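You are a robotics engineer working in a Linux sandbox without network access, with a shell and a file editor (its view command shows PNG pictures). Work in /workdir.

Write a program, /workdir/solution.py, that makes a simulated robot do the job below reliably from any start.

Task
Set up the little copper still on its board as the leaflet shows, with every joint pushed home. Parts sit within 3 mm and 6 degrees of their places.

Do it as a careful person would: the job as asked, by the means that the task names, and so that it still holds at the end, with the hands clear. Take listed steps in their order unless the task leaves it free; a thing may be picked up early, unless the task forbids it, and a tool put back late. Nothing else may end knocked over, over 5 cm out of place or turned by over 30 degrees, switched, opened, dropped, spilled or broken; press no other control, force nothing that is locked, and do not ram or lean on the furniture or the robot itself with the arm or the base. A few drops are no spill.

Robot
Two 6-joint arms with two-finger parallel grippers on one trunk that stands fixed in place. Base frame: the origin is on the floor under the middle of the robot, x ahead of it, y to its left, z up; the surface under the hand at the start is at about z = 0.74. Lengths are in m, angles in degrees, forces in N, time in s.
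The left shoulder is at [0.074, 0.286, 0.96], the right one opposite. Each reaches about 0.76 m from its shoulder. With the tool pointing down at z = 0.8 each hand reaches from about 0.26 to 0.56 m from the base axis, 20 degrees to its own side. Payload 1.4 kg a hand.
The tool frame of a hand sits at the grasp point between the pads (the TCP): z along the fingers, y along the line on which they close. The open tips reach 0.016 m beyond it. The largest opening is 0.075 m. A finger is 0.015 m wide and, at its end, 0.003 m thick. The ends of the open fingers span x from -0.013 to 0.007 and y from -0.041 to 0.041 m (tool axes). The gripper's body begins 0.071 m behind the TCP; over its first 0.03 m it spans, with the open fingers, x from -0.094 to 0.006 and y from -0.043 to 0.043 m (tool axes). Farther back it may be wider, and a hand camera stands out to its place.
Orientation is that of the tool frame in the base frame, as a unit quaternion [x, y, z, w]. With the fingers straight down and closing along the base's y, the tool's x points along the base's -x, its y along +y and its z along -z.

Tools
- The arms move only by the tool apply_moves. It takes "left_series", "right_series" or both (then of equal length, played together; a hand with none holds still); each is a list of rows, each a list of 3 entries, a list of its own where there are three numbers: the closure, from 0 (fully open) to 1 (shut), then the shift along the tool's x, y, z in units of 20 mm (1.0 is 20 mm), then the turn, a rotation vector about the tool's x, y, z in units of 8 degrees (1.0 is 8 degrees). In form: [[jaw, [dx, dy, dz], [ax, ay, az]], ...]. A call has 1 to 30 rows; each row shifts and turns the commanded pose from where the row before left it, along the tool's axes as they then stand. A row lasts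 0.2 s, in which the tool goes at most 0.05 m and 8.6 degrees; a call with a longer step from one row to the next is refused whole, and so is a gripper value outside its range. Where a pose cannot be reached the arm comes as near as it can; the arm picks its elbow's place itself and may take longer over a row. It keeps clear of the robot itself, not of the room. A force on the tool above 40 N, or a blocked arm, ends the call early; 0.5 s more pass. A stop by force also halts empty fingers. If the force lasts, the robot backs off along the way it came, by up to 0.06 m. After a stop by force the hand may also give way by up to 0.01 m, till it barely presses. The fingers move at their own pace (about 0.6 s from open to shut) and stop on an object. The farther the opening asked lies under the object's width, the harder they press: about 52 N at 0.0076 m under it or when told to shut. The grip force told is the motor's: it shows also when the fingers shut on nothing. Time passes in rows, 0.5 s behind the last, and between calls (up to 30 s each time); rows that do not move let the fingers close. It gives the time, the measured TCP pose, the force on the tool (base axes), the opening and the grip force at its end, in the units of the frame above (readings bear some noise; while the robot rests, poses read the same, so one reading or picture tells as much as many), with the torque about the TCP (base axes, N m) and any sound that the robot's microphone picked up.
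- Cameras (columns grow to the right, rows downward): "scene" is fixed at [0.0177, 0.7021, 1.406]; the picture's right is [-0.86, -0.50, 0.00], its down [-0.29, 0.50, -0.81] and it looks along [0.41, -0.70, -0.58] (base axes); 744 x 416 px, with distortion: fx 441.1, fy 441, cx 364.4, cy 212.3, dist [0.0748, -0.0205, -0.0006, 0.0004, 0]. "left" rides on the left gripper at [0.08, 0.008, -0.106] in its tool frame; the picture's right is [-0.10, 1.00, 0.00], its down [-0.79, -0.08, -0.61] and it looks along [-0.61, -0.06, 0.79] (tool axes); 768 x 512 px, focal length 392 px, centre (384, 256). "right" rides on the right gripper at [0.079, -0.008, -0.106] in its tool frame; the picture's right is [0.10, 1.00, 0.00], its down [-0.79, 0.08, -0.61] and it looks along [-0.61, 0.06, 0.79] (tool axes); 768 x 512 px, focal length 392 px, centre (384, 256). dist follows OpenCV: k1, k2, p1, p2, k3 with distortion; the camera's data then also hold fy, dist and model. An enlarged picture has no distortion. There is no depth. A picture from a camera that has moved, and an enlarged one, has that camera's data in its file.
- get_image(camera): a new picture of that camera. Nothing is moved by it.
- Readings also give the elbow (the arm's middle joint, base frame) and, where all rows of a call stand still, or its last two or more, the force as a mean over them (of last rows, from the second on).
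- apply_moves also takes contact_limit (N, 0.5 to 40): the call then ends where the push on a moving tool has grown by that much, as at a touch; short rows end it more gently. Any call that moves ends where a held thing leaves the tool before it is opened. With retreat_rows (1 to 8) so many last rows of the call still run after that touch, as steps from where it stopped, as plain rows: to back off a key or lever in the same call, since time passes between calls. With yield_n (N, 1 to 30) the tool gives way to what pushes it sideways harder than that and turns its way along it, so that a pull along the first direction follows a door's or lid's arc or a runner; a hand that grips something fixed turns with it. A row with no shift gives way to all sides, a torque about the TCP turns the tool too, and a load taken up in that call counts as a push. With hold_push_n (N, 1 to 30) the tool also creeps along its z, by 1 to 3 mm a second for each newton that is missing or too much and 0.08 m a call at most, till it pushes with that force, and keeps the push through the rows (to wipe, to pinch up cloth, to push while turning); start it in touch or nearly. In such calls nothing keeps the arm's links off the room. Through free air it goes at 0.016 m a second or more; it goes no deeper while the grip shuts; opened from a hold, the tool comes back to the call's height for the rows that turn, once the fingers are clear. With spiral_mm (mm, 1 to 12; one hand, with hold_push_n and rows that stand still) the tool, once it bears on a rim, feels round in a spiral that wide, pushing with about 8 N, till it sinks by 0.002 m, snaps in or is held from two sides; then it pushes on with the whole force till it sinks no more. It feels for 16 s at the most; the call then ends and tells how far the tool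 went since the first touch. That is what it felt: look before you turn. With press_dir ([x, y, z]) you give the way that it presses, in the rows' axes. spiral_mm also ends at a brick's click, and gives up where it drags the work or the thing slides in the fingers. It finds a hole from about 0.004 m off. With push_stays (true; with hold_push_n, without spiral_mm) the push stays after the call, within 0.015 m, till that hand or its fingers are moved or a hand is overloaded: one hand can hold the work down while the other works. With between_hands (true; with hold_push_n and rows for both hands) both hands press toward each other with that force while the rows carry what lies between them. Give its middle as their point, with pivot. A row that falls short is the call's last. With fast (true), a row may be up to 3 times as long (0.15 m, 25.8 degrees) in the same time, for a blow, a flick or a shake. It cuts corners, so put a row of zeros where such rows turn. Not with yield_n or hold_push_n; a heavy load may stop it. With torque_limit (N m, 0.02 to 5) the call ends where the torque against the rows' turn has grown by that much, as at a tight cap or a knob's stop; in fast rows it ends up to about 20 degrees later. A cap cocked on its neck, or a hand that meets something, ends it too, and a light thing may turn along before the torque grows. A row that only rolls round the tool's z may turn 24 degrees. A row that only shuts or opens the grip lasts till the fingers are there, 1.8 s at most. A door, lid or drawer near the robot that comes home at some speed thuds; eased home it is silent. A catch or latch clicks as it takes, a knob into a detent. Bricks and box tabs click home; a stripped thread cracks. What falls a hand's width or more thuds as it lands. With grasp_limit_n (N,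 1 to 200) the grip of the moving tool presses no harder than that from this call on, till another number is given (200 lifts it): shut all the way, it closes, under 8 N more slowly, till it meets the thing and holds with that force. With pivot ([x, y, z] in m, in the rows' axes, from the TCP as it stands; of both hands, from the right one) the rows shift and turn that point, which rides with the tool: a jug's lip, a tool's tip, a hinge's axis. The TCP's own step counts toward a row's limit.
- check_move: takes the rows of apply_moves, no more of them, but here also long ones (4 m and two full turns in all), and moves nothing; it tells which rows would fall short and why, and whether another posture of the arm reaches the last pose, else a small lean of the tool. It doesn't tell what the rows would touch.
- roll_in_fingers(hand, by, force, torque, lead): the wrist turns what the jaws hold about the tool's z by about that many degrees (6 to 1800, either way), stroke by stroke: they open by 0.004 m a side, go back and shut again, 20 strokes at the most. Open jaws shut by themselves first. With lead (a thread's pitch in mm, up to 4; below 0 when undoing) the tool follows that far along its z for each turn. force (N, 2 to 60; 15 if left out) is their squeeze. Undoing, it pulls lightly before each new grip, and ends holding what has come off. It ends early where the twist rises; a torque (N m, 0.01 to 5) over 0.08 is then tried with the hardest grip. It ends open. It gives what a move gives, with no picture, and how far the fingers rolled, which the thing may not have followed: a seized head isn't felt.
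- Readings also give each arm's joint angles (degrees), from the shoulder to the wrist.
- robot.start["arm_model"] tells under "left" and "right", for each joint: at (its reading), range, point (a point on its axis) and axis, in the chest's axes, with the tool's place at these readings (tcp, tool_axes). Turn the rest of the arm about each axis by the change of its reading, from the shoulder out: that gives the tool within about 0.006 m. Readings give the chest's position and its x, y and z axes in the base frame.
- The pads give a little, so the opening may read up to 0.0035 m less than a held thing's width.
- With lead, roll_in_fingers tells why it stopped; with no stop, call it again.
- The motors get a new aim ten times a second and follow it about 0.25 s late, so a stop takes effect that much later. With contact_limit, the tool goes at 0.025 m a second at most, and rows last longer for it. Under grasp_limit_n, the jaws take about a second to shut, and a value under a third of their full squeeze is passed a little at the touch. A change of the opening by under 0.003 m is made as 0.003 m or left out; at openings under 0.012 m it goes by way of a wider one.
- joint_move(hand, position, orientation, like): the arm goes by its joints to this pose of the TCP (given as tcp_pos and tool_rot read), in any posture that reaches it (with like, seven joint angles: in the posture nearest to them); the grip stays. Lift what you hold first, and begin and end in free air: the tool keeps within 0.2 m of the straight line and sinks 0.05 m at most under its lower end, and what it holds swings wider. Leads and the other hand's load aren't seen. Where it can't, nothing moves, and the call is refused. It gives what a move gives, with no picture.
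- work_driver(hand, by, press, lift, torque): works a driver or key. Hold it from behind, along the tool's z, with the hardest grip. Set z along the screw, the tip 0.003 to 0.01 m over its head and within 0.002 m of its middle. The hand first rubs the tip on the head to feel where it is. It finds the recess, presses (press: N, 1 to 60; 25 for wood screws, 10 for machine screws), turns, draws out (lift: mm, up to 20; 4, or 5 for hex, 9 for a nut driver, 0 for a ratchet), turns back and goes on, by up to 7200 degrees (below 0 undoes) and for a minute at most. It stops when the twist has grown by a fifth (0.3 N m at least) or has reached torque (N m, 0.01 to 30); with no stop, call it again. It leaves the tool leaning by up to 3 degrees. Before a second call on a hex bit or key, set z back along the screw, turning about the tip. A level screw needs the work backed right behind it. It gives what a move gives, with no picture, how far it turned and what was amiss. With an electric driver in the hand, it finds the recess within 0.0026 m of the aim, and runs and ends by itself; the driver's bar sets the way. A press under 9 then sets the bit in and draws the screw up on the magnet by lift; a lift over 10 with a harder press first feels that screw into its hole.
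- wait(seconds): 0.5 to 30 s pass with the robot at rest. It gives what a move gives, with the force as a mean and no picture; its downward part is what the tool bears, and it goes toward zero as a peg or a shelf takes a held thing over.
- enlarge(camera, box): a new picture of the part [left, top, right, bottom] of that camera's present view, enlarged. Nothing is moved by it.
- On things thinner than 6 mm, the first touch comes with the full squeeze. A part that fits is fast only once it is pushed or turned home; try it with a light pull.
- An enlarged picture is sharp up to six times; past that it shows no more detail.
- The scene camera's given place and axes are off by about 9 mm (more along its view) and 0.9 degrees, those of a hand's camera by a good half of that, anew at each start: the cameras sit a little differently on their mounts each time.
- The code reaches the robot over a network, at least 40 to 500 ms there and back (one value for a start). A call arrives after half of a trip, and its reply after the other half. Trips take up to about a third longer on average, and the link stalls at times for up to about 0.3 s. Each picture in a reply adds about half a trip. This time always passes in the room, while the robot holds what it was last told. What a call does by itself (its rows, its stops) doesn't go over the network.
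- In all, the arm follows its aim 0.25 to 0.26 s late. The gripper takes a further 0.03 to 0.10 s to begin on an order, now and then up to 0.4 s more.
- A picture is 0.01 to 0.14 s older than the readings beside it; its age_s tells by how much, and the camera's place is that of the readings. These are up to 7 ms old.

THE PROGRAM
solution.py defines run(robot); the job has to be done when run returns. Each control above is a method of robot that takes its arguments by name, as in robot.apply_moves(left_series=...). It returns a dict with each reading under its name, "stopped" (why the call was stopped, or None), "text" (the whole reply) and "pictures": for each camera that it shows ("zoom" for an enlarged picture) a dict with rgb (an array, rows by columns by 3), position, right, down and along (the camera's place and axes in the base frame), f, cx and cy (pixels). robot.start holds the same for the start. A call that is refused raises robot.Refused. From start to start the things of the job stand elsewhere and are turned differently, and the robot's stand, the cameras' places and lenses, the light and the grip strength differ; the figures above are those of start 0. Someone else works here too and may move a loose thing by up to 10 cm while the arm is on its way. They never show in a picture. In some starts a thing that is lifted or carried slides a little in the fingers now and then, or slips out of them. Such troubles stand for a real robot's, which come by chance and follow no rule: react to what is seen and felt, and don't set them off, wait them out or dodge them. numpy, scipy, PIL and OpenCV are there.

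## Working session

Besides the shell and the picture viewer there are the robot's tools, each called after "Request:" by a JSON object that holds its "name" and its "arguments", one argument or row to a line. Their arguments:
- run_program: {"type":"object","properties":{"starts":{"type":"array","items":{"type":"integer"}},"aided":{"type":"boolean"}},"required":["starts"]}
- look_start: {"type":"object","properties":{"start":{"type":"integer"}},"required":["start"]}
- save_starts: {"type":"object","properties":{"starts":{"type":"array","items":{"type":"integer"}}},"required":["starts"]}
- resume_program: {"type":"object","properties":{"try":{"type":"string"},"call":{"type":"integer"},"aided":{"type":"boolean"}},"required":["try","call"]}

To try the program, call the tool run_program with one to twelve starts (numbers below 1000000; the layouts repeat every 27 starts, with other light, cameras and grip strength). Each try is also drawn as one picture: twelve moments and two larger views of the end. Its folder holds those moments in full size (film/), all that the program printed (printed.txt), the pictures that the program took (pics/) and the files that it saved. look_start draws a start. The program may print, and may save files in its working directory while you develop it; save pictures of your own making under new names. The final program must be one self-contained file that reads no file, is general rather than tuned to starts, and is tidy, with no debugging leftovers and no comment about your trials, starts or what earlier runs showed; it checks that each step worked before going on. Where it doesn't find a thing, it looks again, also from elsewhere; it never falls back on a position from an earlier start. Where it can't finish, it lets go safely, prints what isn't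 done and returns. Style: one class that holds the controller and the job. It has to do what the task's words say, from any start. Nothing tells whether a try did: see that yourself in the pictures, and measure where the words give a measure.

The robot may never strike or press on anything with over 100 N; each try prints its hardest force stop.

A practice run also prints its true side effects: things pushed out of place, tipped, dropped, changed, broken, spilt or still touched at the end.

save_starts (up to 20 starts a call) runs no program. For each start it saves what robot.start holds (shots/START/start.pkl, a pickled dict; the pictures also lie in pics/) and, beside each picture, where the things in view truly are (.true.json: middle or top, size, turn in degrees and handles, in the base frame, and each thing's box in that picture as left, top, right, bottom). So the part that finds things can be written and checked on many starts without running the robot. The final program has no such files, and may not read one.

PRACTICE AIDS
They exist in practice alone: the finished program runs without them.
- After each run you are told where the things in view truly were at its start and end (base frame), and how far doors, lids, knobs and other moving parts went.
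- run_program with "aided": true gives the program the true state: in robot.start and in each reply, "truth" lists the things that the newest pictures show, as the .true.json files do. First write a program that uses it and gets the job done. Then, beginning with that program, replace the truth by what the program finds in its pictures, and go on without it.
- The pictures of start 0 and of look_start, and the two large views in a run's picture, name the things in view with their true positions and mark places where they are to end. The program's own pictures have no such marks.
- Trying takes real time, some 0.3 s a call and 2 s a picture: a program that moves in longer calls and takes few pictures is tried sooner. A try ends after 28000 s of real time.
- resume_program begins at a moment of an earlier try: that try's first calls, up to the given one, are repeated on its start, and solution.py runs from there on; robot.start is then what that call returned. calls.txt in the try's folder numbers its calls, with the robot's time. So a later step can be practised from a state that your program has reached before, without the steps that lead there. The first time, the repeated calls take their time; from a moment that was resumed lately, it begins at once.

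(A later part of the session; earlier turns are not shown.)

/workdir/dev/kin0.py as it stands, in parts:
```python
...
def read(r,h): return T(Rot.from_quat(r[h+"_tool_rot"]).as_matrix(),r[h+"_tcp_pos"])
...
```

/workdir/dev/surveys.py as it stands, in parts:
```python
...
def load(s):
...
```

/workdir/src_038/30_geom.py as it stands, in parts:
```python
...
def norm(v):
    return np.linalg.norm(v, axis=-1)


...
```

Request:
{"name": "run_program", "arguments": {
  "starts": [5003,5004,5005,5007,5008,5009,5010,5011,5012,5013],
  "aided": true
}}

```text
start 5003: the program ran to its end; ended at 1083 s after 761 calls; force stops 0; side effects: none; picture: runs/038_start5003/film.png
truly, at the start (base frame, m): still board middle [0.336, 0.055, 0.754], turned 167.0 degrees; spirit burner middle [0.299, 0.493, 0.758], turned -52.0 degrees; iron furnace middle [0.325, 0.289, 0.766], turned -62.0 degrees; copper boiler middle [0.609, 0.305, 0.778], turned -140.0 degrees; herb sieve middle [0.458, 0.413, 0.756], turned -49.0 degrees; copper dome middle [0.536, -0.072, 0.77], turned 170.0 degrees; tasting cup middle [0.367, -0.439, 0.761], turned 99.0 degrees; tub stand middle [0.231, -0.207, 0.772], turned 172.0 degrees; cooling tub middle [0.643, -0.366, 0.778], turned -109.0 degrees; copper worm middle [0.188, -0.391, 0.781], turned -82.0 degrees; swan neck middle [0.462, -0.27, 0.782], turned -161.0 degrees; thermometer middle [0.362, -0.095, 0.752], turned -104.0 degrees; pipe holder middle [0.462, -0.27, 0.759], turned -161.0 degrees; thermometer holder middle [0.28, -0.425, 0.749], turned -90.0 degrees; leaflet middle [0.715, -0.047, 0.873], turned -88.0 degrees; white cachaca bottle middle [0.745, -0.52, 0.877], turned -90.0 degrees
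truly, at the end (base frame, m): still board middle [0.336, 0.055, 0.754], turned 167.0 degrees; spirit burner middle [0.399, 0.04, 0.775], turned -129.0 degrees; iron furnace middle [0.399, 0.039, 0.784], turned -97.0 degrees; copper boiler middle [0.399, 0.039, 0.838], turned -179.0 degrees; copper dome middle [0.399, 0.039, 0.898], turned -173.0 degrees; tasting cup middle [0.273, 0.07, 0.779], turned -174.0 degrees; tub stand middle [0.272, 0.07, 0.79], turned 167.0 degrees; cooling tub middle [0.273, 0.069, 0.852], turned -42.0 degrees; copper worm middle [0.272, 0.07, 0.867], turned 123.0 degrees; swan neck middle [0.336, 0.055, 0.932], turned 167.0 degrees; thermometer middle [0.378, 0.045, 0.968], turned -86.0 degrees; thermometer holder middle [0.28, -0.425, 0.749], turned -90.0 degrees
The still is set up.

start 5004: the program ran to its end; ended at 1045 s after 738 calls; force stops 0; side effects: none; picture: runs/038_start5004/film.png
truly, at the start (base frame, m): still board middle [0.471, 0.024, 0.754], turned 93.0 degrees; spirit burner middle [0.374, 0.258, 0.758], turned -58.0 degrees; iron furnace middle [0.293, 0.142, 0.766], turned 149.0 degrees; copper boiler middle [0.57, 0.45, 0.778], turned 121.0 degrees; herb sieve middle [0.383, 0.46, 0.756], turned 177.0 degrees; copper dome middle [0.417, 0.354, 0.77], turned 118.0 degrees; tasting cup middle [0.469, -0.523, 0.761], turned -150.0 degrees; tub stand middle [0.274, -0.535, 0.772], turned 79.0 degrees; cooling tub middle [0.53, -0.214, 0.778], turned -118.0 degrees; copper worm middle [0.487, -0.342, 0.781], turned 115.0 degrees; swan neck middle [0.311, -0.329, 0.782], turned 152.0 degrees; thermometer middle [0.397, -0.446, 0.752], turned -57.0 degrees; pipe holder middle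 [0.311, -0.329, 0.759], turned 152.0 degrees; thermometer holder middle [0.33, -0.425, 0.749], turned -90.0 degrees
truly, at the end (base frame, m): still board middle [0.471, 0.024, 0.754], turned 93.0 degrees; spirit burner middle [0.474, -0.04, 0.775], turned -92.0 degrees; iron furnace middle [0.474, -0.04, 0.784], turned 120.0 degrees; copper boiler middle [0.474, -0.04, 0.838], turned 65.0 degrees; copper dome middle [0.474, -0.04, 0.898], turned 74.0 degrees; tasting cup middle [0.467, 0.089, 0.779], turned -71.0 degrees; tub stand middle [0.467, 0.089, 0.79], turned -87.0 degrees; cooling tub middle [0.468, 0.09, 0.852], turned -89.0 degrees; copper worm middle [0.467, 0.09, 0.867], turned 170.0 degrees; swan neck middle [0.471, 0.026, 0.932], turned 93.0 degrees; thermometer middle [0.473, -0.018, 0.968], turned 0.0 degrees; thermometer holder middle [0.33, -0.425, 0.749], turned -90.0 degrees; pipe holder middle [0.312, -0.329, 0.759], turned 152.0 degrees
The still is set up.

start 5005: the program ran to its end; ended at 1337 s after 782 calls; force stops 0; side effects: none; picture: runs/038_start5005/film.png
truly, at the start (base frame, m): still board middle [0.337, -0.113, 0.754], turned 72.0 degrees; spirit burner middle [0.499, 0.052, 0.758], turned 32.0 degrees; iron furnace middle [0.422, 0.186, 0.766], turned 155.0 degrees; copper boiler middle [0.621, 0.184, 0.778], turned -83.0 degrees; herb sieve middle [0.286, 0.177, 0.756], turned -112.0 degrees; copper dome middle [0.554, 0.293, 0.77], turned 89.0 degrees; tasting cup middle [0.552, -0.387, 0.761], turned -164.0 degrees; tub stand middle [0.609, -0.609, 0.772], turned -66.0 degrees; cooling tub middle [0.505, -0.21, 0.778], turned -166.0 degrees; copper worm middle [0.225, -0.468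, 0.781], turned 101.0 degrees; swan neck middle [0.321, -0.344, 0.782], turned -150.0 degrees; thermometer middle [0.395, -0.583, 0.752], turned 86.0 degrees; pipe holder middle [0.322, -0.343, 0.759], turned -150.0 degrees; thermometer holder middle [0.33, -0.525, 0.749], turned -90.0 degrees
truly, at the end (base frame, m): still board middle [0.338, -0.113, 0.754], turned 72.0 degrees; spirit burner middle [0.317, -0.174, 0.775], turned -3.0 degrees; iron furnace middle [0.318, -0.174, 0.784], turned 110.0 degrees; copper boiler middle [0.318, -0.175, 0.838], turned -133.0 degrees; copper dome middle [0.318, -0.174, 0.898], turned 37.0 degrees; tasting cup middle [0.358, -0.051, 0.779], turned -111.0 degrees; tub stand middle [0.359, -0.051, 0.79], turned 72.0 degrees; cooling tub middle [0.359, -0.051, 0.852], turned -135.0 degrees; copper worm middle [0.359, -0.051, 0.867], turned -171.0 degrees; swan neck middle [0.339, -0.113, 0.932], turned 71.0 degrees; thermometer middle [0.324, -0.154, 0.968], turned 154.0 degrees; thermometer holder middle [0.33, -0.525, 0.749], turned -90.0 degrees; pipe holder middle [0.322, -0.343, 0.759], turned -150.0 degrees
The still is set up.

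start 5007: the program ran to its end; ended at 1400 s after 967 calls; force stops 0; side effects: none; picture: runs/038_start5007/film.png
truly, at the start (base frame, m): still board middle [0.518, -0.049, 0.754], turned 1.0 degrees; spirit burner middle [0.74, 0.385, 0.758], turned 133.0 degrees; iron furnace middle [0.31, 0.161, 0.766], turned -163.0 degrees; copper boiler middle [0.565, 0.295, 0.778], turned -63.0 degrees; herb sieve middle [0.437, 0.134, 0.756], turned 174.0 degrees; copper dome middle [0.371, 0.355, 0.77], turned -118.0 degrees; tasting cup middle [0.476, -0.353, 0.761], turned -79.0 degrees; tub stand middle [0.664, -0.237, 0.772], turned 159.0 degrees; cooling tub middle [0.536, 0.09, 0.778], turned -146.0 degrees; copper worm middle [0.305, -0.305, 0.781], turned -102.0 degrees; swan neck middle [0.473, -0.276, 0.782], turned -172.0 degrees; thermometer middle [0.318, -0.02, 0.752], turned 177.0 degrees; thermometer holder middle [0.38, -0.375, 0.749], turned -90.0 degrees; pipe holder middle [0.473, -0.275, 0.759], turned -172.0 degrees
truly, at the end (base frame, m): still board middle [0.519, -0.05, 0.754], turned 1.0 degrees; spirit burner middle [0.454, -0.052, 0.775], turned 85.0 degrees; iron furnace middle [0.454, -0.052, 0.784], turned 167.0 degrees; copper boiler middle [0.454, -0.052, 0.838], turned -94.0 degrees; copper dome middle [0.454, -0.052, 0.898], turned -171.0 degrees; tasting cup middle [0.583, -0.049, 0.779], turned -51.0 degrees; tub stand middle [0.584, -0.049, 0.79], turned -179.0 degrees; cooling tub middle [0.584, -0.048, 0.852], turned -165.0 degrees; copper worm middle [0.584, -0.047, 0.867], turned -42.0 degrees; swan neck middle [0.52, -0.05, 0.932], turned 2.0 degrees; thermometer middle [0.476, -0.052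, 0.968], turned 157.0 degrees; thermometer holder middle [0.38, -0.375, 0.749], turned -90.0 degrees
The still is set up.
advance the burner does not sit as it should; advance the left hand did not get to its place; advance the left hand did not get to its place

start 5008: the program ran to its end; ended at 1125 s after 708 calls; force stops 0; side effects: none; picture: runs/038_start5008/film.png
truly, at the start (base frame, m): still board middle [0.411, 0.003, 0.754], turned -152.0 degrees; spirit burner middle [0.348, 0.193, 0.758], turned 35.0 degrees; iron furnace middle [0.335, 0.308, 0.766], turned -8.0 degrees; copper boiler middle [0.544, 0.224, 0.778], turned -97.0 degrees; herb sieve middle [0.502, 0.527, 0.756], turned 55.0 degrees; copper dome middle [0.518, 0.362, 0.77], turned 37.0 degrees; tasting cup middle [0.65, -0.312, 0.761], turned -7.0 degrees; tub stand middle [0.545, -0.183, 0.772], turned 13.0 degrees; cooling tub middle [0.452, -0.493, 0.778], turned 159.0 degrees; copper worm middle [0.304, -0.213, 0.781], turned -50.0 degrees; swan neck middle [0.449, -0.279, 0.782], turned -171.0 degrees; thermometer middle [0.391, -0.164, 0.752], turned 116.0 degrees; thermometer holder middle [0.38, -0.375, 0.749], turned -90.0 degrees; pipe holder middle [0.45, -0.279, 0.759], turned -171.0 degrees
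truly, at the end (base frame, m): still board middle [0.412, 0.003, 0.754], turned -152.0 degrees; spirit burner middle [0.469, 0.033, 0.775], turned 27.0 degrees; iron furnace middle [0.468, 0.034, 0.784], turned -43.0 degrees; copper boiler middle [0.469, 0.033, 0.838], turned -117.0 degrees; copper dome middle [0.468, 0.034, 0.898], turned -4.0 degrees; tasting cup middle [0.354, -0.029, 0.779], turned 36.0 degrees; tub stand middle [0.355, -0.028, 0.79], turned 29.0 degrees; cooling tub middle [0.355, -0.029, 0.852], turned -123.0 degrees; copper worm middle [0.355, -0.029, 0.867], turned -21.0 degrees; swan neck middle [0.411, 0.003, 0.932], turned -151.0 degrees; thermometer middle [0.45, 0.024, 0.968], turned 135.0 degrees; thermometer holder middle [0.38, -0.375, 0.749], turned -90.0 degrees
The still is set up.

start 5009: the program ran to its end; ended at 1054 s after 700 calls; force stops 0; side effects: none; picture: runs/038_start5009/film.png
truly, at the start (base frame, m): still board middle [0.38, -0.13, 0.754], turned -89.0 degrees; spirit burner middle [0.386, 0.375, 0.758], turned -119.0 degrees; iron furnace middle [0.446, 0.251, 0.766], turned -1.0 degrees; copper boiler middle [0.513, 0.119, 0.778], turned -81.0 degrees; herb sieve middle [0.201, 0.35, 0.756], turned -59.0 degrees; copper dome middle [0.211, 0.229, 0.77], turned -155.0 degrees; tasting cup middle [0.313, -0.349, 0.761], turned -167.0 degrees; tub stand middle [0.22, -0.154, 0.772], turned 22.0 degrees; cooling tub middle [0.544, -0.235, 0.778], turned -69.0 degrees; copper worm middle [0.193, -0.446, 0.781], turned -43.0 degrees; swan neck middle [0.353, -0.455, 0.782], turned 171.0 degrees; thermometer middle [0.472, -0.376, 0.752], turned -87.0 degrees; pipe holder middle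 [0.354, -0.455, 0.759], turned 171.0 degrees; thermometer holder middle [0.28, -0.525, 0.749], turned -90.0 degrees; leaflet middle [0.725, -0.209, 0.873], turned -89.0 degrees
truly, at the end (base frame, m): still board middle [0.38, -0.13, 0.754], turned -89.0 degrees; spirit burner middle [0.379, -0.066, 0.775], turned 177.0 degrees; iron furnace middle [0.379, -0.065, 0.784], turned -39.0 degrees; copper boiler middle [0.378, -0.065, 0.838], turned -105.0 degrees; copper dome middle [0.379, -0.065, 0.898], turned 82.0 degrees; tasting cup middle [0.381, -0.195, 0.779], turned -139.0 degrees; tub stand middle [0.381, -0.195, 0.79], turned 91.0 degrees; cooling tub middle [0.38, -0.195, 0.852], turned -56.0 degrees; copper worm middle [0.38, -0.195, 0.867], turned 19.0 degrees; swan neck middle [0.38, -0.13, 0.932], turned -89.0 degrees; thermometer middle [0.38, -0.087, 0.968], turned -38.0 degrees; thermometer holder middle [0.28, -0.525, 0.749], turned -90.0 degrees; pipe holder middle [0.354, -0.455, 0.759], turned 171.0 degrees
The still is set up.

start 5010: the program ran to its end; ended at 1405 s after 771 calls; force stops 0; side effects: none; picture: runs/038_start5010/film.png
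truly, at the start (base frame, m): still board middle [0.475, 0.03, 0.754], turned -90.0 degrees; spirit burner middle [0.501, 0.444, 0.758], turned -22.0 degrees; iron furnace middle [0.396, 0.305, 0.766], turned -14.0 degrees; copper boiler middle [0.556, 0.231, 0.778], turned 180.0 degrees; herb sieve middle [0.37, 0.455, 0.756], turned -171.0 degrees; copper dome middle [0.523, 0.538, 0.77], turned 0.0 degrees; tasting cup middle [0.316, -0.25, 0.761], turned -102.0 degrees; tub stand middle [0.315, 0.15, 0.772], turned -96.0 degrees; cooling tub middle [0.607, -0.075, 0.778], turned 164.0 degrees; copper worm middle [0.478, -0.344, 0.781], turned 39.0 degrees; swan neck middle [0.462, -0.253, 0.782], turned -171.0 degrees; thermometer middle [0.333, -0.052, 0.752], turned -136.0 degrees; pipe holder middle [0.463, -0.253, 0.759], turned -171.0 degrees; thermometer holder middle [0.38, -0.375, 0.749], turned -90.0 degrees
truly, at the end (base frame, m): still board middle [0.475, 0.03, 0.754], turned -90.0 degrees; spirit burner middle [0.475, 0.095, 0.775], turned -63.0 degrees; iron furnace middle [0.475, 0.095, 0.784], turned -39.0 degrees; copper boiler middle [0.475, 0.095, 0.838], turned 159.0 degrees; copper dome middle [0.475, 0.095, 0.898], turned -53.0 degrees; tasting cup middle [0.476, -0.035, 0.779], turned -83.0 degrees; tub stand middle [0.476, -0.035, 0.79], turned -90.0 degrees; cooling tub middle [0.475, -0.035, 0.852], turned 172.0 degrees; copper worm middle [0.475, -0.036, 0.867], turned 73.0 degrees; swan neck middle [0.475, 0.029, 0.932], turned -90.0 degrees; thermometer middle [0.475, 0.073, 0.968], turned -109.0 degrees; thermometer holder middle [0.38, -0.375, 0.749], turned -90.0 degrees
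The still is set up.

start 5011: the program ran to its end; ended at 1119 s after 750 calls; force stops 0; side effects: none; picture: runs/038_start5011/film.png
truly, at the start (base frame, m): still board middle [0.475, -0.034, 0.754], turned -8.0 degrees; spirit burner middle [0.413, 0.186, 0.758], turned -138.0 degrees; iron furnace middle [0.394, 0.382, 0.766], turned 166.0 degrees; copper boiler middle [0.563, 0.319, 0.778], turned -126.0 degrees; herb sieve middle [0.543, 0.467, 0.756], turned -116.0 degrees; copper dome middle [0.564, 0.121, 0.77], turned -43.0 degrees; tasting cup middle [0.33, -0.308, 0.761], turned 168.0 degrees; tub stand middle [0.684, 0.006, 0.772], turned -79.0 degrees; cooling tub middle [0.515, -0.476, 0.778], turned 95.0 degrees; copper worm middle [0.363, -0.198, 0.781], turned -37.0 degrees; swan neck middle [0.636, -0.294, 0.782], turned 146.0 degrees; thermometer middle [0.505, -0.344, 0.752], turned -133.0 degrees; thermometer holder middle [0.43, -0.425, 0.749], turned -90.0 degrees; pipe holder middle [0.637, -0.295, 0.759], turned 146.0 degrees
truly, at the end (base frame, m): still board middle [0.476, -0.034, 0.754], turned -8.0 degrees; spirit burner middle [0.412, -0.024, 0.775], turned -160.0 degrees; iron furnace middle [0.412, -0.025, 0.784], turned 108.0 degrees; copper boiler middle [0.411, -0.025, 0.838], turned -167.0 degrees; copper dome middle [0.411, -0.025, 0.898], turned -61.0 degrees; tasting cup middle [0.54, -0.044, 0.779], turned -162.0 degrees; tub stand middle [0.54, -0.043, 0.79], turned 172.0 degrees; cooling tub middle [0.54, -0.043, 0.852], turned 139.0 degrees; copper worm middle [0.54, -0.043, 0.867], turned -24.0 degrees; swan neck middle [0.476, -0.034, 0.932], turned -8.0 degrees; thermometer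 middle [0.432, -0.028, 0.968], turned -85.0 degrees; thermometer holder middle [0.43, -0.425, 0.749], turned -90.0 degrees
The still is set up.

start 5012: the program ran to its end; ended at 1108 s after 784 calls; force stops 0; side effects: none; picture: runs/038_start5012/film.png
truly, at the start (base frame, m): still board middle [0.471, -0.004, 0.754], turned 79.0 degrees; spirit burner middle [0.267, -0.02, 0.758], turned -140.0 degrees; iron furnace middle [0.335, -0.265, 0.766], turned 114.0 degrees; copper boiler middle [0.436, 0.362, 0.778], turned -98.0 degrees; herb sieve middle [0.326, 0.255, 0.756], turned -91.0 degrees; copper dome middle [0.412, 0.232, 0.77], turned -173.0 degrees; tasting cup middle [0.503, -0.2, 0.761], turned -69.0 degrees; tub stand middle [0.53, -0.552, 0.772], turned 51.0 degrees; cooling tub middle [0.522, -0.338, 0.778], turned -160.0 degrees; copper worm middle [0.377, -0.621, 0.781], turned 130.0 degrees; swan neck middle [0.328, -0.493, 0.782], turned -177.0 degrees; thermometer middle [0.172, -0.502, 0.752], turned 169.0 degrees; thermometer holder middle [0.28, -0.575, 0.749], turned -90.0 degrees; pipe holder middle [0.329, -0.493, 0.759], turned -177.0 degrees
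truly, at the end (base frame, m): still board middle [0.471, -0.004, 0.754], turned 79.0 degrees; spirit burner middle [0.458, -0.068, 0.775], turned -161.0 degrees; iron furnace middle [0.459, -0.067, 0.784], turned 131.0 degrees; copper boiler middle [0.459, -0.066, 0.838], turned -144.0 degrees; copper dome middle [0.459, -0.066, 0.898], turned 156.0 degrees; tasting cup middle [0.483, 0.06, 0.779], turned -41.0 degrees; tub stand middle [0.483, 0.06, 0.79], turned 79.0 degrees; cooling tub middle [0.484, 0.061, 0.852], turned -109.0 degrees; copper worm middle [0.484, 0.061, 0.867], turned -142.0 degrees; swan neck middle [0.472, -0.002, 0.932], turned 79.0 degrees; thermometer middle [0.463, -0.045, 0.968], turned -133.0 degrees; thermometer holder middle [0.28, -0.575, 0.749], turned -90.0 degrees; pipe holder middle [0.329, -0.493, 0.759], turned -177.0 degrees
The still is set up.

start 5013: the program ran to its end; ended at 1175 s after 761 calls; force stops 0; side effects: none; picture: runs/038_start5013/film.png
truly, at the start (base frame, m): still board middle [0.427, -0.093, 0.754], turned -92.0 degrees; spirit burner middle [0.43, 0.215, 0.758], turned -72.0 degrees; iron furnace middle [0.305, 0.149, 0.766], turned -118.0 degrees; copper boiler middle [0.367, 0.417, 0.778], turned -60.0 degrees; herb sieve middle [0.586, 0.188, 0.756], turned -103.0 degrees; copper dome middle [0.426, 0.12, 0.77], turned -93.0 degrees; tasting cup middle [0.605, -0.473, 0.761], turned -94.0 degrees; tub stand middle [0.464, -0.411, 0.772], turned -46.0 degrees; cooling tub middle [0.581, 0.04, 0.778], turned -79.0 degrees; copper worm middle [0.561, -0.256, 0.781], turned -29.0 degrees; swan neck middle [0.384, -0.279, 0.782], turned 177.0 degrees; thermometer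 middle [0.532, -0.53, 0.752], turned -58.0 degrees; pipe holder middle [0.385, -0.279, 0.759], turned 177.0 degrees; thermometer holder middle [0.33, -0.475, 0.749], turned -90.0 degrees
truly, at the end (base frame, m): still board middle [0.427, -0.093, 0.754], turned -92.0 degrees; spirit burner middle [0.429, -0.029, 0.775], turned -96.0 degrees; iron furnace middle [0.429, -0.028, 0.784], turned -140.0 degrees; copper boiler middle [0.429, -0.029, 0.838], turned -126.0 degrees; copper dome middle [0.429, -0.028, 0.898], turned -105.0 degrees; tasting cup middle [0.425, -0.159, 0.779], turned -56.0 degrees; tub stand middle [0.425, -0.159, 0.79], turned 88.0 degrees; cooling tub middle [0.425, -0.158, 0.852], turned -114.0 degrees; copper worm middle [0.424, -0.158, 0.867], turned -20.0 degrees; swan neck middle [0.427, -0.093, 0.932], turned -92.0 degrees; thermometer middle [0.428, -0.05, 0.968], turned -1.0 degrees; thermometer holder middle [0.33, -0.475, 0.749], turned -90.0 degrees
The still is set up.
advance the thermometer is not where it was
```

```bash
cd /workdir; grep -c "fingers not clear" runs/038*/log.txt | tr '\n' ' '; grep "out of reach" runs/038*/log.txt | cut -c1-250; awk '/===== burner/,/===== stand/' runs/038_start5007/log.txt | grep -v "surprise\|  call\|way burner" | cut -c1-250 | head -90
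```

```text
runs/038_start5003/log.txt:0 runs/038_start5004/log.txt:0 runs/038_start5005/log.txt:0 runs/038_start5007/log.txt:0 runs/038_start5008/log.txt:0 runs/038_start5009/log.txt:0 runs/038_start5010/log.txt:0 runs/038_start5011/log.txt:0 runs/038_start5012/log.txt:0 runs/038_start5013/log.txt:0 [116 204s] ===== burner (resume at call 116)
[121 220s] sag None [1.34 1.76 0.1  0.33 0.15 0.2 ]
[122 220s] look 9 ['left'] boil:162/0.89
[124 224s] sag None [-1.68 -3.2   0.32 -0.44  0.26 -0.36]
[126 225s] look 10 ['left'] boil:604/0.79
[128 229s] sag None [-0.92  0.81  0.12  0.    0.01  0.37]
[129 229s] look 11 ['left'] boil:349/0.85
[129 229s] on seat burner len 0 0.00@0.0 0.00@3.5 0.00@7.0 [0. 0. 0. 0. 0. 0.]
[129 229s] finds 0.79(179) 0.79(179) 0.79(0) 0.78(179) 0.78(0) 0.78(0) 0.78(1) 0.78(1) 0.77(1) 0.77(1) 0.76(1) 0.76(0)
[131 237s] sag None [ 0.05 -0.79  1.9  -0.03 -0.1  -0.67]
[133 237s] look 12 ['left'] 
[135 241s] sag None [-0.27 -0.66 -3.52 -0.05  0.13  0.75]
[138 242s] look 13 ['left'] boil:431/0.81
[140 247s] sag None [-1.3  -1.84 -0.61 -0.08  0.47 -0.27]
[142 247s] look 14 ['left'] tub:314/0.85 boil:612/0.91
[142 247s] examined burner 0.85/4050 picture 15 [754.57 378.77 755.77] lean 0 [0.74 0.39 0.76] 0
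[142 247s] finds 0.85(0) 0.85(0) 0.84(0) 0.84(0) 0.83(0) 0.83(0) 0.82(0) 0.81(0) 0.66(177) 0.65(177) 0.65(177) 0.64(177)
[142 247s] REFOUND burner [754.6  378.82 739.98] lean 0 TRUE(142) burner rel [229.54 430.06] z [ 0. 35.] tilt 0 yaw 133.0 est [232.75 432.86] lean 0.0
[142 247s] plan burner left seat cost 4.59 grasp [ 0.  0. 21.] w 44 pad [-3.  0. 15.] tilt 55 q [-9. 76. 45.  4. 79. -8.] -> [ 42.  40. 115. -32.  91.   1.] goal [ 0.46 -0.05  0.76] lean 0
[144 260s] sag None [ 0.05  2.2   3.36 -0.11 -0.28  0.32]
[146 261s] look 16 ['left'] burn:607/0.73
[148 263s] look 17 ['left'] burn:651/0.75
[152 269s] gripped burner width 42.9 of 44.0 [ 0.91  0.68  0.43  5.   -0.57 -1.15]
[154 271s] look 18 ['left'] burn:567/0.90
[154 271s]       grip change [-1.03  0.16  0.63] [-0.18  0.01  0.26] sd [0.3  0.15 0.46] [2.06 0.43 1.45] TRUE(154) burner rel [227.54 430.09] z [29. 65.] tilt 1 yaw 133.0 est [232.89 433.42] lean 0.8
[154 271s] on the pads [-3.  0. 15.] -> [-3.19  0.05 15.18]
[154 271s] plan burner left seat cost 3.16 grasp [ 0.  0. 21.] w 44 pad [-3.19  0.05 15.18] tilt 54 q [-7. 72. 46.  6. 89. -1.] -> [ 39.  40. 115. -31.  80.  -7.] goal [ 0.46 -0.05  0.76] lean 0
[156 284s] sag burner [ 1.74  1.12 -5.33  0.69 -0.25 -0.03]
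[159 294s] sag None [-0.4  -0.75 -1.58 -0.15  0.17 -0.25]
[166 298s] look 19 ['right', 'left'] boar:7830/0.82 stan:594/0.70 bloc:162/0.89 ther:80/0.58 tub:591/0.68 boil:91/0.13 pipe:1012/0.97 furn:384/0.79 dome:45/0.82 siev:542/0.64 burn:2454/0.76 neck:886/0.83 cup:1223/0.83
[166 298s]       grip change [-0.08 -0.05 -0.08] [-0.04 -1.54 -0.03] sd [0.09 0.09 0.12] [2.   0.18 1.48] TRUE(166) burner rel [-65.01   0.13] z [51. 87.] tilt 1 yaw 87.0 est [-64.96   0.27] lean 0.9
[166 298s] line up burner h 35 miss [-0.29 -0.05  1.19] [ 0.68  0.73 -0.32]
[177 309s] look 20 ['right', 'left'] boar:5585/0.79 stan:399/0.80 bloc:143/0.82 ther:80/0.58 tub:493/0.69 boil:58/0.09 pipe:702/0.95 worm:56/0.62 furn:386/0.76 burn:2575/0.80 neck:327/0.81 cup:832/0.74
[177 309s]       grip change [-0.04  0.    0.17] [ 0.04 -0.04 -0.05] sd [0.09 0.07 0.14] [2.01 0.15 1.49] TRUE(177) burner rel [-66.01   0.15] z [29. 64.] tilt 0 yaw 87.0 est [-65.35   0.04] lean 0.2
[177 309s] line up burner h 10 miss [ 0.27  0.12 -0.39] [ 0.03 -0.19  0.14]
[183 319s] touch off [-0.28 -0.73  0.8 ] [ 0.38  0.23 -0.12] [-2.5  3.4  3.8]
[186 322s] pressed [-10.    9.8  12.8] [ 0.3  -0.5  -1.4  -0.34 -0.24 -0.07]
[196 329s] look 21 ['right', 'left'] boar:5118/0.75 stan:527/0.56 bloc:141/0.79 ther:80/0.62 tub:437/0.73 boil:35/0.00 pipe:414/0.97 worm:81/0.64 furn:404/0.76 burn:1727/0.76 neck:287/0.83 cup:687/0.75
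[196 329s]       grip change [-1.18 -0.15  0.76] [ 0.16 -5.6  -0.18] sd [0.12 0.09 0.17] [0.93 0.18 0.85] TRUE(196) burner rel [-65.01   0.13] z [17. 58.] tilt 6 yaw 86.0 est [-65.05   0.45] lean 5.9
[196 329s] seen off [ 0.95 -1.04  1.72] [-4.88 -3.31 -0.62]
[202 333s] look 22 ['right', 'left'] boar:5159/0.81 stan:590/0.87 bloc:164/0.85 ther:80/0.59 tub:488/0.70 boil:110/0.10 pipe:547/0.98 worm:110/0.71 furn:566/0.74 dome:111/0.65 siev:150/0.83 burn:2260/0.82 neck:318/0.86 cup:840/0.75
[202 333s] on seat burner len 2291 0.77@1.7 0.77@1.7 0.31@3.3 [ 0.94 -0.97  1.67 -5.04 -2.83  0.81]
[202 333s] released off [ 0.94 -0.97  1.67] [-5.04 -2.83  0.76] TRUE(202) burner rel [-65.01   0.13] z [17. 58.] tilt 6 yaw 86.0 est [-64.94   0.55] lean 5.9
[202 333s] TROUBLE advance the burner does not sit as it should
[207 351s] sag None [ 1.47  1.03 -0.66 -0.27 -0.14 -0.38]
[208 351s] look 23 ['left'] tub:588/0.83
[210 355s] sag None [ 0.18 -0.36  1.45 -0.06  0.01  0.43]
[211 355s] look 24 ['left'] boar:63/0.98 tub:598/0.74 siev:39/0.89
[213 359s] sag None [-0.65  0.53 -2.25  0.1   0.11  0.17]
[214 359s] look 25 ['left'] boar:661/0.78 stan:320/0.80 tub:602/0.66 pipe:171/0.95 siev:326/0.65 burn:180/0.69 neck:144/0.84 cup:194/0.51
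[214 359s] finds 0.75(0) 0.74(0) 0.74(0) 0.74(0) 0.73(0) 0.73(0) 0.73(0) 0.72(0) 0.72(0) 0.64(1) 0.52(1) 0.48(10)
[216 368s] sag None [ 2.25 -1.45  1.36  0.02 -0.3  -0.65]
[219 369s] look 26 ['left'] boar:197/0.95 stan:123/0.89 tub:611/0.73 cup:62/0.51
[221 373s] sag None [ 2.7  -1.4   1.83  0.19 -0.33  0.29]
[224 374s] look 27 ['left'] boar:261/0.85 tub:836/0.79 siev:88/0.94 cup:171/0.70
[226 378s] sag None [ 0.14  1.92  1.38 -0.21  0.3  -0.4 ]
[228 378s] look 28 ['left'] boar:527/0.84 tub:1150/0.82 cup:422/0.59
[228 378s] examined boiler 0.78/7304 picture 29 [568.72 282.23 776.52] lean 0 [0.56 0.28 0.78] 0
[228 378s] finds 0.78(0) 0.77(0) 0.77(0) 0.74(0) 0.71(0) 0.68(0) 0.68(0) 0.59(0) 0.52(3) 0.49(0) 0.45(0) 0.44(0)
[228 378s] REFOUND boiler [568.95 282.23 739.97] lean 0 TRUE(228) boiler rel [ 44.84 334.27] z [ 0. 76.] tilt 0 yaw -61.0 est [ 48.45 336.6 ] lean 0.0
[228 378s] plan burner right seat cost 1.90 grasp [ 0.  0. 16.] w 44 pad [-3.  0. 12.] tilt 7 q [34. 58. 61. 55. 95. -7.] -> [31. 57. 62. 54. 90.  1.] goal [ 0.46 -0.05  0.76] lean 0
[231 410s] sag None [-0.58  0.41  3.05  0.06  0.16 -0.12]
[233 411s] look 30 ['right'] boar:2093/0.84 ther:106/0.61 tub:131/0.65 furn:107/0.79 dome:126/0.79 siev:218/0.68 burn:643/0.63 cup:91/0.61
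[236 415s] look 31 ['right'] boar:2080/0.85 ther:53/0.23 tub:97/0.71 siev:137/0.56 burn:677/0.67
[242 423s] gripped burner width 42.9 of 44.0 [ 0.88  0.61  1.31  4.62 -4.16 -0.02]
[244 425s] look 32 ['right'] boar:2026/0.84 ther:93/0.63 tub:91/0.62 furn:55/0.78 dome:39/0.58 siev:373/0.76 burn:671/0.76 cup:185/0.55
[244 425s]       grip change [-0.02  0.02  0.69] [-0.04 -0.68  0.  ] sd [0.27 0.17 0.38] [0.48 0.43 2.49] TRUE(244) burner rel [-65.01   0.13] z [49. 90.] tilt 6 yaw 86.0 est [-65.52   0.24] lean 5.4
[244 425s] on the pads [-3.  0. 12.] -> [-1.59  0.01 13.9 ]
[244 425s] plan burner right seat cost 1.31 grasp [ 0.  0. 16.] w 44 pad [-1.59  0.01 13.9 ] tilt 7 q [34. 55. 58. 61. 95. -7.] -> [32. 58. 61. 55. 89. -8.] goal [ 0.46 -0.05  0.76] lean 0
[245 428s] sag burner [ 1.8   1.07  2.58  0.4  -0.54  0.08]
[248 437s] sag None [-2.71 -0.21  2.    0.08 -0.03 -0.23]
[255 441s] look 33 ['left', 'right'] boar:7077/0.81 stan:868/0.88 bloc:166/0.84 ther:256/0.83 tub:541/0.76 pipe:443/0.94 worm:347/0.67 furn:123/0.77 dome:168/0.81 siev:393/0.69 burn:2396/0.83 neck:358/0.74 cup:1381/0.81
[255 441s]       grip change [ 0.08 -0.1   0.15] [ 0.27  0.4  -0.05] sd [0.08 0.07 0.09] [0.27 0.16 2.51] TRUE(255) burner rel [-64.03  -0.88] z [53. 88.] tilt 1 yaw 85.0 est [-64.83  -0.45] lean 0.6
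[255 441s] line up burner h 35 miss [0.02 0.58 0.24] [ 0.46 -0.15 -0.11]
[268 454s] look 34 ['left', 'right'] boar:5388/0.80 stan:382/0.79 bloc:166/0.82 ther:225/0.69 tub:512/0.75 pipe:444/0.94 worm:347/0.66 furn:59/0.92 dome:85/0.67 siev:360/0.75 burn:2446/0.82 neck:358/0.73 cup:162/0.83
[268 454s]       grip change [-0.01  0.1  -0.05] [-0.21 -0.07 -0.01] sd [0.08 0.06 0.1 ] [0.26 0.17 2.52] TRUE(268) burner rel [-65.04  -1.87] z [27. 62.] tilt 0 yaw 85.0 est [-65.88  -1.71] lean 0.4
[268 454s] line up burner h 10 miss [1.2  1.51 1.84] [-0.   -0.36 -0.23]
[275 459s] look 35 ['left', 'right'] boar:5619/0.81 stan:434/0.83 bloc:166/0.83 ther:208/0.79 tub:511/0.76 pipe:444/0.95 worm:347/0.65 furn:46/0.85 dome:73/0.72 siev:372/0.74 burn:2472/0.81 neck:358/0.75 cup:184/0.79
[275 459s]       grip change [ 0.02  0.02 -0.01] [-0.07  0.05  0.  ] sd [0.08 0.06 0.09] [0.27 0.17 2.54] TRUE(275) burner rel [-64.04  -1.88] z [29. 64.] tilt 0 yaw 85.0 est [-64.86  -1.14] lean 0.2
[275 459s] line up burner h 10 miss [-0.18  1.09 -0.26] [ 0.04  0.15 -0.11]
[280 468s] touch off [ 0.2   1.27 -0.51] [ 0.12  0.05 -0.39] [-2.7 -1.3  0. ]
[283 471s] pressed [-2.6 -3.1  5.1] [-0.5   0.4  -1.   -0.09  0.21  0.11]
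[292 477s] look 36 ['left', 'right'] boar:5053/0.80 stan:225/0.77 bloc:166/0.85 ther:198/0.81 tub:499/0.81 pipe:444/0.96 worm:347/0.67 dome:22/0.43 siev:371/0.75 burn:1952/0.82 neck:359/0.72 cup:105/0.74
[292 477s]       grip change [ 0.1  -0.05 -0.08] [ 0.11  0.02 -0.01] sd [0.09 0.07 0.1 ] [0.2  0.17 1.25] TRUE(292) burner rel [-64.03  -0.88] z [20. 56.] tilt 0 yaw 85.0 est [-64.88  -0.15] lean 0.5
[292 477s] seen off [ 0.23 -0.22  2.09] [-0.26 -0.36  0.04]
[298 481s] look 37 ['left', 'right'] boar:5855/0.80 stan:225/0.74 bloc:166/0.84 ther:198/0.87 tub:715/0.74 pipe:444/0.97 worm:347/0.65 furn:221/0.73 dome:215/0.78 siev:358/0.78 burn:2442/0.85 neck:359/0.77 cup:492/0.71
[298 481s] on seat burner len 2432 0.83@-0.2 0.83@-0.2 0.27@4.2 [ 0.37 -0.37 -0.24  0.1  -0.08 -0.02]
[298 481s] released off [ 0.37 -0.37 -0.24] [ 0.1  -0.08 -0.05] TRUE(298) burner rel [-64.03  -0.88] z [18. 53.] tilt 0 yaw 85.0 est [-64.65  -0.4 ] lean 0.1
[298 481s] ===== stand (resume at call 298)
```

```bash
cd /workdir && python3 - <<'EOF'
import pickle
tape=pickle.load(open('runs/038_start5007/tape.pkl','rb'))[0]
for k in range(140,167):
    c,a,r=tape[k-1]
    b=[t for t in r.get('truth') or [] if t['name']=='copper boiler']
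    print(k,c,r.get('left_tcp_pos'),r.get('left_contact_force'),b[0]['centre'] if b else '',[l for l in r['text'].splitlines() if 'leant' in l or 'sound' in l or 'heard' in l])
EOF
grep "way burner\|way None" runs/038_start5007/log.txt | sed -n 1,60p | awk '$1>="[142" && $1<="[160"' | cut -c1-200;  awk '/===== stand/,0' runs/038_start5007/log.txt | grep -B12 -A3 "TROUBLE" | grep -v "surprise\|  call\|look " | cut -c1-250
```

```text
140 apply_moves [0.5511, 0.2315, 0.8925] [3.3, 0.1, 0.0] [0.565, 0.295, 0.778] []
141 get_image None None [0.565, 0.295, 0.778] []
142 enlarge None None [0.565, 0.295, 0.778] []
143 apply_moves [0.5518, 0.232, 0.8938] [-1.0, 0.2, -0.2] [0.565, 0.295, 0.778] []
144 apply_moves [0.7319, 0.3865, 0.8021] [-6.2, -1.1, 1.1] [0.565, 0.295, 0.778] []
145 apply_moves [0.7317, 0.3856, 0.7978] [-2.1, -1.1, 0.8] [0.565, 0.295, 0.778] []
146 get_image None None [0.565, 0.295, 0.778] []
147 apply_moves [0.7352, 0.3836, 0.7725] [-2.8, 0.0, 1.0] [0.565, 0.295, 0.778] []
148 get_image None None [0.565, 0.295, 0.778] []
149 apply_moves [0.7373, 0.3835, 0.7534] [-1.0, 0.2, 0.3] [0.565, 0.295, 0.778] []
150 apply_moves [0.7382, 0.3839, 0.7554] [1.8, 0.6, -0.2] [0.565, 0.295, 0.778] []
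151 apply_moves [0.7391, 0.3842, 0.7553] [0.2, -0.2, 0.0] [0.565, 0.295, 0.778] []
152 wait [0.7391, 0.3842, 0.7552] [-1.2, -0.1, 0.7] [0.565, 0.295, 0.778] []
153 apply_moves [0.7371, 0.3845, 0.7856] [-5.9, -1.2, 0.3] [0.565, 0.295, 0.778] []
154 get_image None None [0.565, 0.295, 0.778] []
155 apply_moves [0.5442, -0.011, 0.8403] [2.7, -1.0, -0.7] [0.557, 0.285, 0.778] []
156 apply_moves [0.4566, -0.0357, 0.8019] [2.3, -1.6, -2.4] [0.557, 0.285, 0.778] []
157 apply_moves [0.454, -0.037, 0.8082] [1.5, -1.6, -1.9] [0.557, 0.285, 0.778] []
158 apply_moves [0.454, -0.0371, 0.8082] [0.4, -0.7, -1.6] [0.557, 0.285, 0.778] []
159 apply_moves [0.4539, -0.0371, 0.8083] [0.2, -0.3, -0.8] [0.557, 0.285, 0.778] []
160 apply_moves [0.4547, -0.0368, 0.8084] [-0.4, 0.3, 0.3] [0.557, 0.285, 0.778] []
161 apply_moves [0.4543, -0.0371, 0.8074] [0.2, 1.0, 0.2] [0.557, 0.285, 0.778] []
162 apply_moves [0.4546, -0.0373, 0.807] [0.3, -0.1, 0.8] [0.557, 0.285, 0.778] []
163 get_image None None [0.557, 0.285, 0.778] []
164 get_image None None [0.557, 0.285, 0.778] []
165 enlarge None None [0.557, 0.285, 0.778] []
166 enlarge None None [0.557, 0.285, 0.778] []
[154 271s] way burner low_way 89 heights [31 24 28 29 65 56 87 70 53]
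[615 875s] gripped worm width 20.4 of 21.0 [-0.34 -0.42  1.35  1.09 -3.16 -4.64]
[617 877s]       grip change [ 0.23 -0.31 -1.72] [ 0.03  0.48 -0.02] sd [0.38 0.24 0.55] [2.08 0.64 1.48] TRUE(617) worm rel [-220.31 -245.19] z [ 27. 111.] tilt 2 yaw -102.0 est [-220.63 -245.19] lean 2.3
[617 877s] on the pads [-3.  0. 12.] -> [-1.85 -0.26 11.33]
[617 877s] plan worm left seat cost 1.16 grasp [ 0.  0. 75.] w 21 pad [-1.85 -0.26 11.33] tilt 53 q [67. 53. 69.  2. 85. -4.] -> [34. 45. 73.  5. 91.  0.] goal [ 0.59 -0.05  0.83] lean 0
[617 877s] way worm low_way 29 heights [ 28  39  57  79 107 128 156 170 174]
[618 886s] sag worm [-4.58 -0.62 -1.19 -0.3   0.37 -0.4 ]
[621 893s] sag None [ 2.42 -1.03 -1.68  0.16  0.07 -0.42]
[627 900s] TROUBLE advance the left hand did not get to its place
[629 906s] plan worm left seat cost 2.41 grasp [ 0.  0. 75.] w 21 pad [-1.85 -0.26 11.33] tilt 56 q [34. 43. 56. 25. 91.  1.] -> [ 27.  51.  62.  16.  61. -22.] goal [ 0.59 -0.05  0.83] lean 0
[629 906s] way worm low_way 22 heights [179 176 171 169 166 165 164 168 174]
[630 910s] sag worm [-0.18  1.09 -5.57  0.38  0.68  0.57]
[635 916s] TROUBLE advance the left hand did not get to its place
[636 918s] plan worm left seat cost 2.55 grasp [ 0.  0. 75.] w 21 pad [-1.85 -0.26 11.33] tilt 57 q [34. 42. 58. 22. 91.  0.] -> [ 38.  48.  67.  11. 111.  15.] goal [ 0.59 -0.05  0.83] lean 0
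[636 918s] way worm low_way 23 heights [179 176 173 170 169 169 170 171 174]
[637 922s] sag worm [-2.01 -0.9  -1.92  0.09  0.17 -0.59]
```

```bash
cd /workdir/dev && cat > t_nudge.py <<'EOF'
import pickle, glob, numpy as np, re, sys
NAMES={'still board':'board','spirit burner':'burner','iron furnace':'furnace','copper boiler':'boiler','herb sieve':'sieve','copper dome':'dome','tasting cup':'cup','tub stand':'stand','cooling tub':'tub','copper worm':'worm','swan neck':'neck','thermometer':'thermometer','pipe holder':'pipe holder','thermometer holder':'block'}
for f in sorted(sum((glob.glob(f'../runs/{n}_start*/tape.pkl') for n in sys.argv[1:]),[])):
    tape=pickle.load(open(f,'rb'))[0]; log=open(f.replace('tape.pkl','log.txt')).read()
    marks=[(int(m.group(1)),m.group(2)) for m in re.finditer(r'\[(\d+) \d+s\] ===== (\w+)',log)]
    last={}; out=[]
    for k,(c,a,r) in enumerate(tape,1):
        for t in r.get('truth') or []:
            n=NAMES.get(t['name'])
            if not n: continue
            p=np.array(t['centre'])
            if n in last:
                k0,p0=last[n]; d=np.linalg.norm(p-p0)
                active={m for (c0,m),(c1,_) in zip(marks,marks[1:]+[(10**6,'')]) if c0<=k and c1>=k0}
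                if d>0.0028 and n not in active:
                    out.append(f"{n}:{k0}-{k} {d*1000:.0f}mm ({'/'.join(active)})")
            last[n]=(k,p)
    if out: print(f.split('/')[2],'; '.join(out)[:300])
EOF
python3 t_nudge.py 027 028 030 035 038
```

```text
028_start1026 tub:456-457 3mm (worm)
035_start4021 boiler:120-121 13mm (burner)
035_start4029 stand:229-230 228mm (furnace); stand:230-231 7mm (furnace); stand:233-234 41mm (furnace); stand:235-236 75mm (furnace); stand:238-239 131mm (furnace); stand:241-242 115mm (furnace); stand:244-245 206mm (furnace); stand:245-246 5mm (furnace); stand:249-250 38mm (furnace); stand:253-254 84mm (furnace)
035_start4034 worm:690-691 3mm (neck)
038_start5007 boiler:154-155 13mm (burner)
038_start5010 boiler:112-113 85mm (burner)
038_start5011 stand:192-193 32mm (burner); stand:194-195 318mm (burner); stand:195-196 4mm (burner); stand:201-202 3mm (burner); stand:202-203 4mm (burner); stand:209-210 3mm (burner); stand:210-211 3mm (burner); stand:211-212 48mm (burner); stand:212-213 5mm (burner); stand:220-221 14mm (burner)
```

```bash
cd /workdir && grep -n "=====" runs/038_start5011/log.txt | head -5;  awk '/===== burner/,/===== stand/' runs/038_start5010/log.txt | grep -v "surprise\|  call" | cut -c1-250 | head -14; python3 - <<'EOF'
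import pickle
tape=pickle.load(open('runs/038_start5010/tape.pkl','rb'))[0]
for k in range(100,116):
    c,a,r=tape[k-1]
    b=[(t['name'][-6:],t['centre']) for t in r.get('truth') or [] if t['name'] in('copper boiler','spirit burner')]
    print(k,c,r.get('t'),r.get('left_tcp_pos'),r.get('left_contact_force'),b)
EOF
grep -n "boiler" runs/038_start5010/log.txt | grep "REFOUND\|TROUBLE" | cut -c1-200
```

```text
14:[50 93s] ===== stand (resume at call 50)
38:[70 163s] ===== cup (resume at call 70)
76:[122 232s] ===== burner (resume at call 122)
151:[238 393s] ===== furnace (resume at call 238)
194:[303 481s] ===== tub (resume at call 303)
[110 236s] ===== burner (resume at call 110)
[110 236s] plan burner left seat cost 1.46 grasp [ 0.  0. 14.] w 44 pad [-3.  0. 12.] tilt 0 q [-18.  65.  52.  61.  89.  -6.] -> [26. 64. 51. 64. 89. -4.] goal [0.48 0.1  0.76] lean 0
[113 259s] sag None [-0.71 -2.11  1.29  0.15 -0.2  -0.05]
[115 260s] look 9 ['left'] boil:246/0.02 dome:876/0.63 burn:653/0.80
[119 266s] look 10 ['left'] dome:758/0.62 burn:740/0.72
[123 274s] gripped burner width 42.5 of 44.0 [  0.4    0.33   0.25   3.12 -10.5    1.28]
[125 276s] look 11 ['left'] dome:975/0.69 burn:661/0.71
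[125 276s]       grip change [-0.59 -0.14  1.29] [-0.26 -0.12  0.  ] sd [0.28 0.19 0.36] [0.48 0.39 2.5 ] TRUE(125) burner rel [-414.   26.] z [30. 66.] tilt 0 yaw -22.0 est [-416.18   26.87] lean 0.4
[125 276s] on the pads [-3.  0. 12.] -> [-2.96 -0.21 13.56]
[125 276s] plan burner left seat cost 1.16 grasp [ 0.  0. 14.] w 44 pad [-2.96 -0.21 13.56] tilt 1 q [-18.  62.  50.  65.  89.  -6.] -> [26. 63. 52. 63. 89. -4.] goal [0.48 0.1  0.76] lean 0
[125 276s] way burner low_way 51 heights [ 28  72 103 118 126 114 102  98  53]
[126 286s] sag burner [ 1.93  0.36  1.87 -0.07 -0.22  0.29]
[129 299s] sag None [-0.59 -0.49  1.05  0.01  0.01  0.06]
[137 305s] look 12 ['right', 'left'] boar:6531/0.82 stan:904/0.85 siev:36/0.68 dome:109/0.54 furn:510/0.64 burn:2366/0.82 tub:30/0.48 cup:836/0.80 pipe:341/0.85 neck:177/0.76 worm:31/0.90
100 apply_moves 227.0 [0.4052, 0.0369, 0.8641] [0.4, 0.0, 0.4] [('burner', [0.501, 0.444, 0.758]), ('boiler', [0.556, 0.231, 0.778])]
101 get_image None None None [('burner', [0.501, 0.444, 0.758]), ('boiler', [0.556, 0.231, 0.778])]
102 get_image None None None [('burner', [0.501, 0.444, 0.758]), ('boiler', [0.556, 0.231, 0.778])]
103 enlarge None None None [('burner', [0.501, 0.444, 0.758]), ('boiler', [0.556, 0.231, 0.778])]
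104 enlarge None None None [('burner', [0.501, 0.444, 0.758]), ('boiler', [0.556, 0.231, 0.778])]
105 apply_moves 233.0 [0.4052, 0.0369, 0.8641] [-0.3, 0.3, -0.2] [('burner', [0.501, 0.444, 0.758]), ('boiler', [0.556, 0.231, 0.778])]
106 apply_moves 235.5 [0.4052, 0.0369, 0.8641] [-0.9, 0.0, 0.0] [('burner', [0.501, 0.444, 0.758]), ('boiler', [0.556, 0.231, 0.778])]
107 get_image None None None [('burner', [0.501, 0.444, 0.758]), ('boiler', [0.556, 0.231, 0.778])]
108 get_image None None None [('burner', [0.501, 0.444, 0.758]), ('boiler', [0.556, 0.231, 0.778])]
109 enlarge None None None [('burner', [0.501, 0.444, 0.758]), ('boiler', [0.556, 0.231, 0.778])]
110 enlarge None None None [('burner', [0.501, 0.444, 0.758]), ('boiler', [0.556, 0.231, 0.778])]
111 apply_moves 251.9 [0.4052, 0.0368, 0.8641] [0.5, 0.7, -0.3] [('burner', [0.501, 0.444, 0.758]), ('boiler', [0.556, 0.231, 0.778])]
112 apply_moves 253.5 [0.4052, 0.0368, 0.8642] [0.5, 0.5, -1.0] [('burner', [0.501, 0.444, 0.758]), ('boiler', [0.556, 0.231, 0.778])]
113 apply_moves 258.7 [0.5003, 0.4455, 0.8093] [1.9, 0.8, 0.2] [('burner', [0.501, 0.444, 0.758]), ('boiler', [0.63, 0.273, 0.778])]
114 apply_moves 260.2 [0.5026, 0.4483, 0.8073] [-5.1, -1.7, 0.1] [('burner', [0.501, 0.444, 0.758]), ('boiler', [0.63, 0.273, 0.778])]
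115 get_image None None None [('burner', [0.501, 0.444, 0.758]), ('boiler', [0.63, 0.273, 0.778])]
122:[196 407s] REFOUND boiler [632.97 274.54 739.97] lean 0 TRUE(196) boiler rel [-243.  155.] z [ 0. 76.] tilt 0 yaw -179.0 est [-243.15  157.5 ] lean 0.0
```

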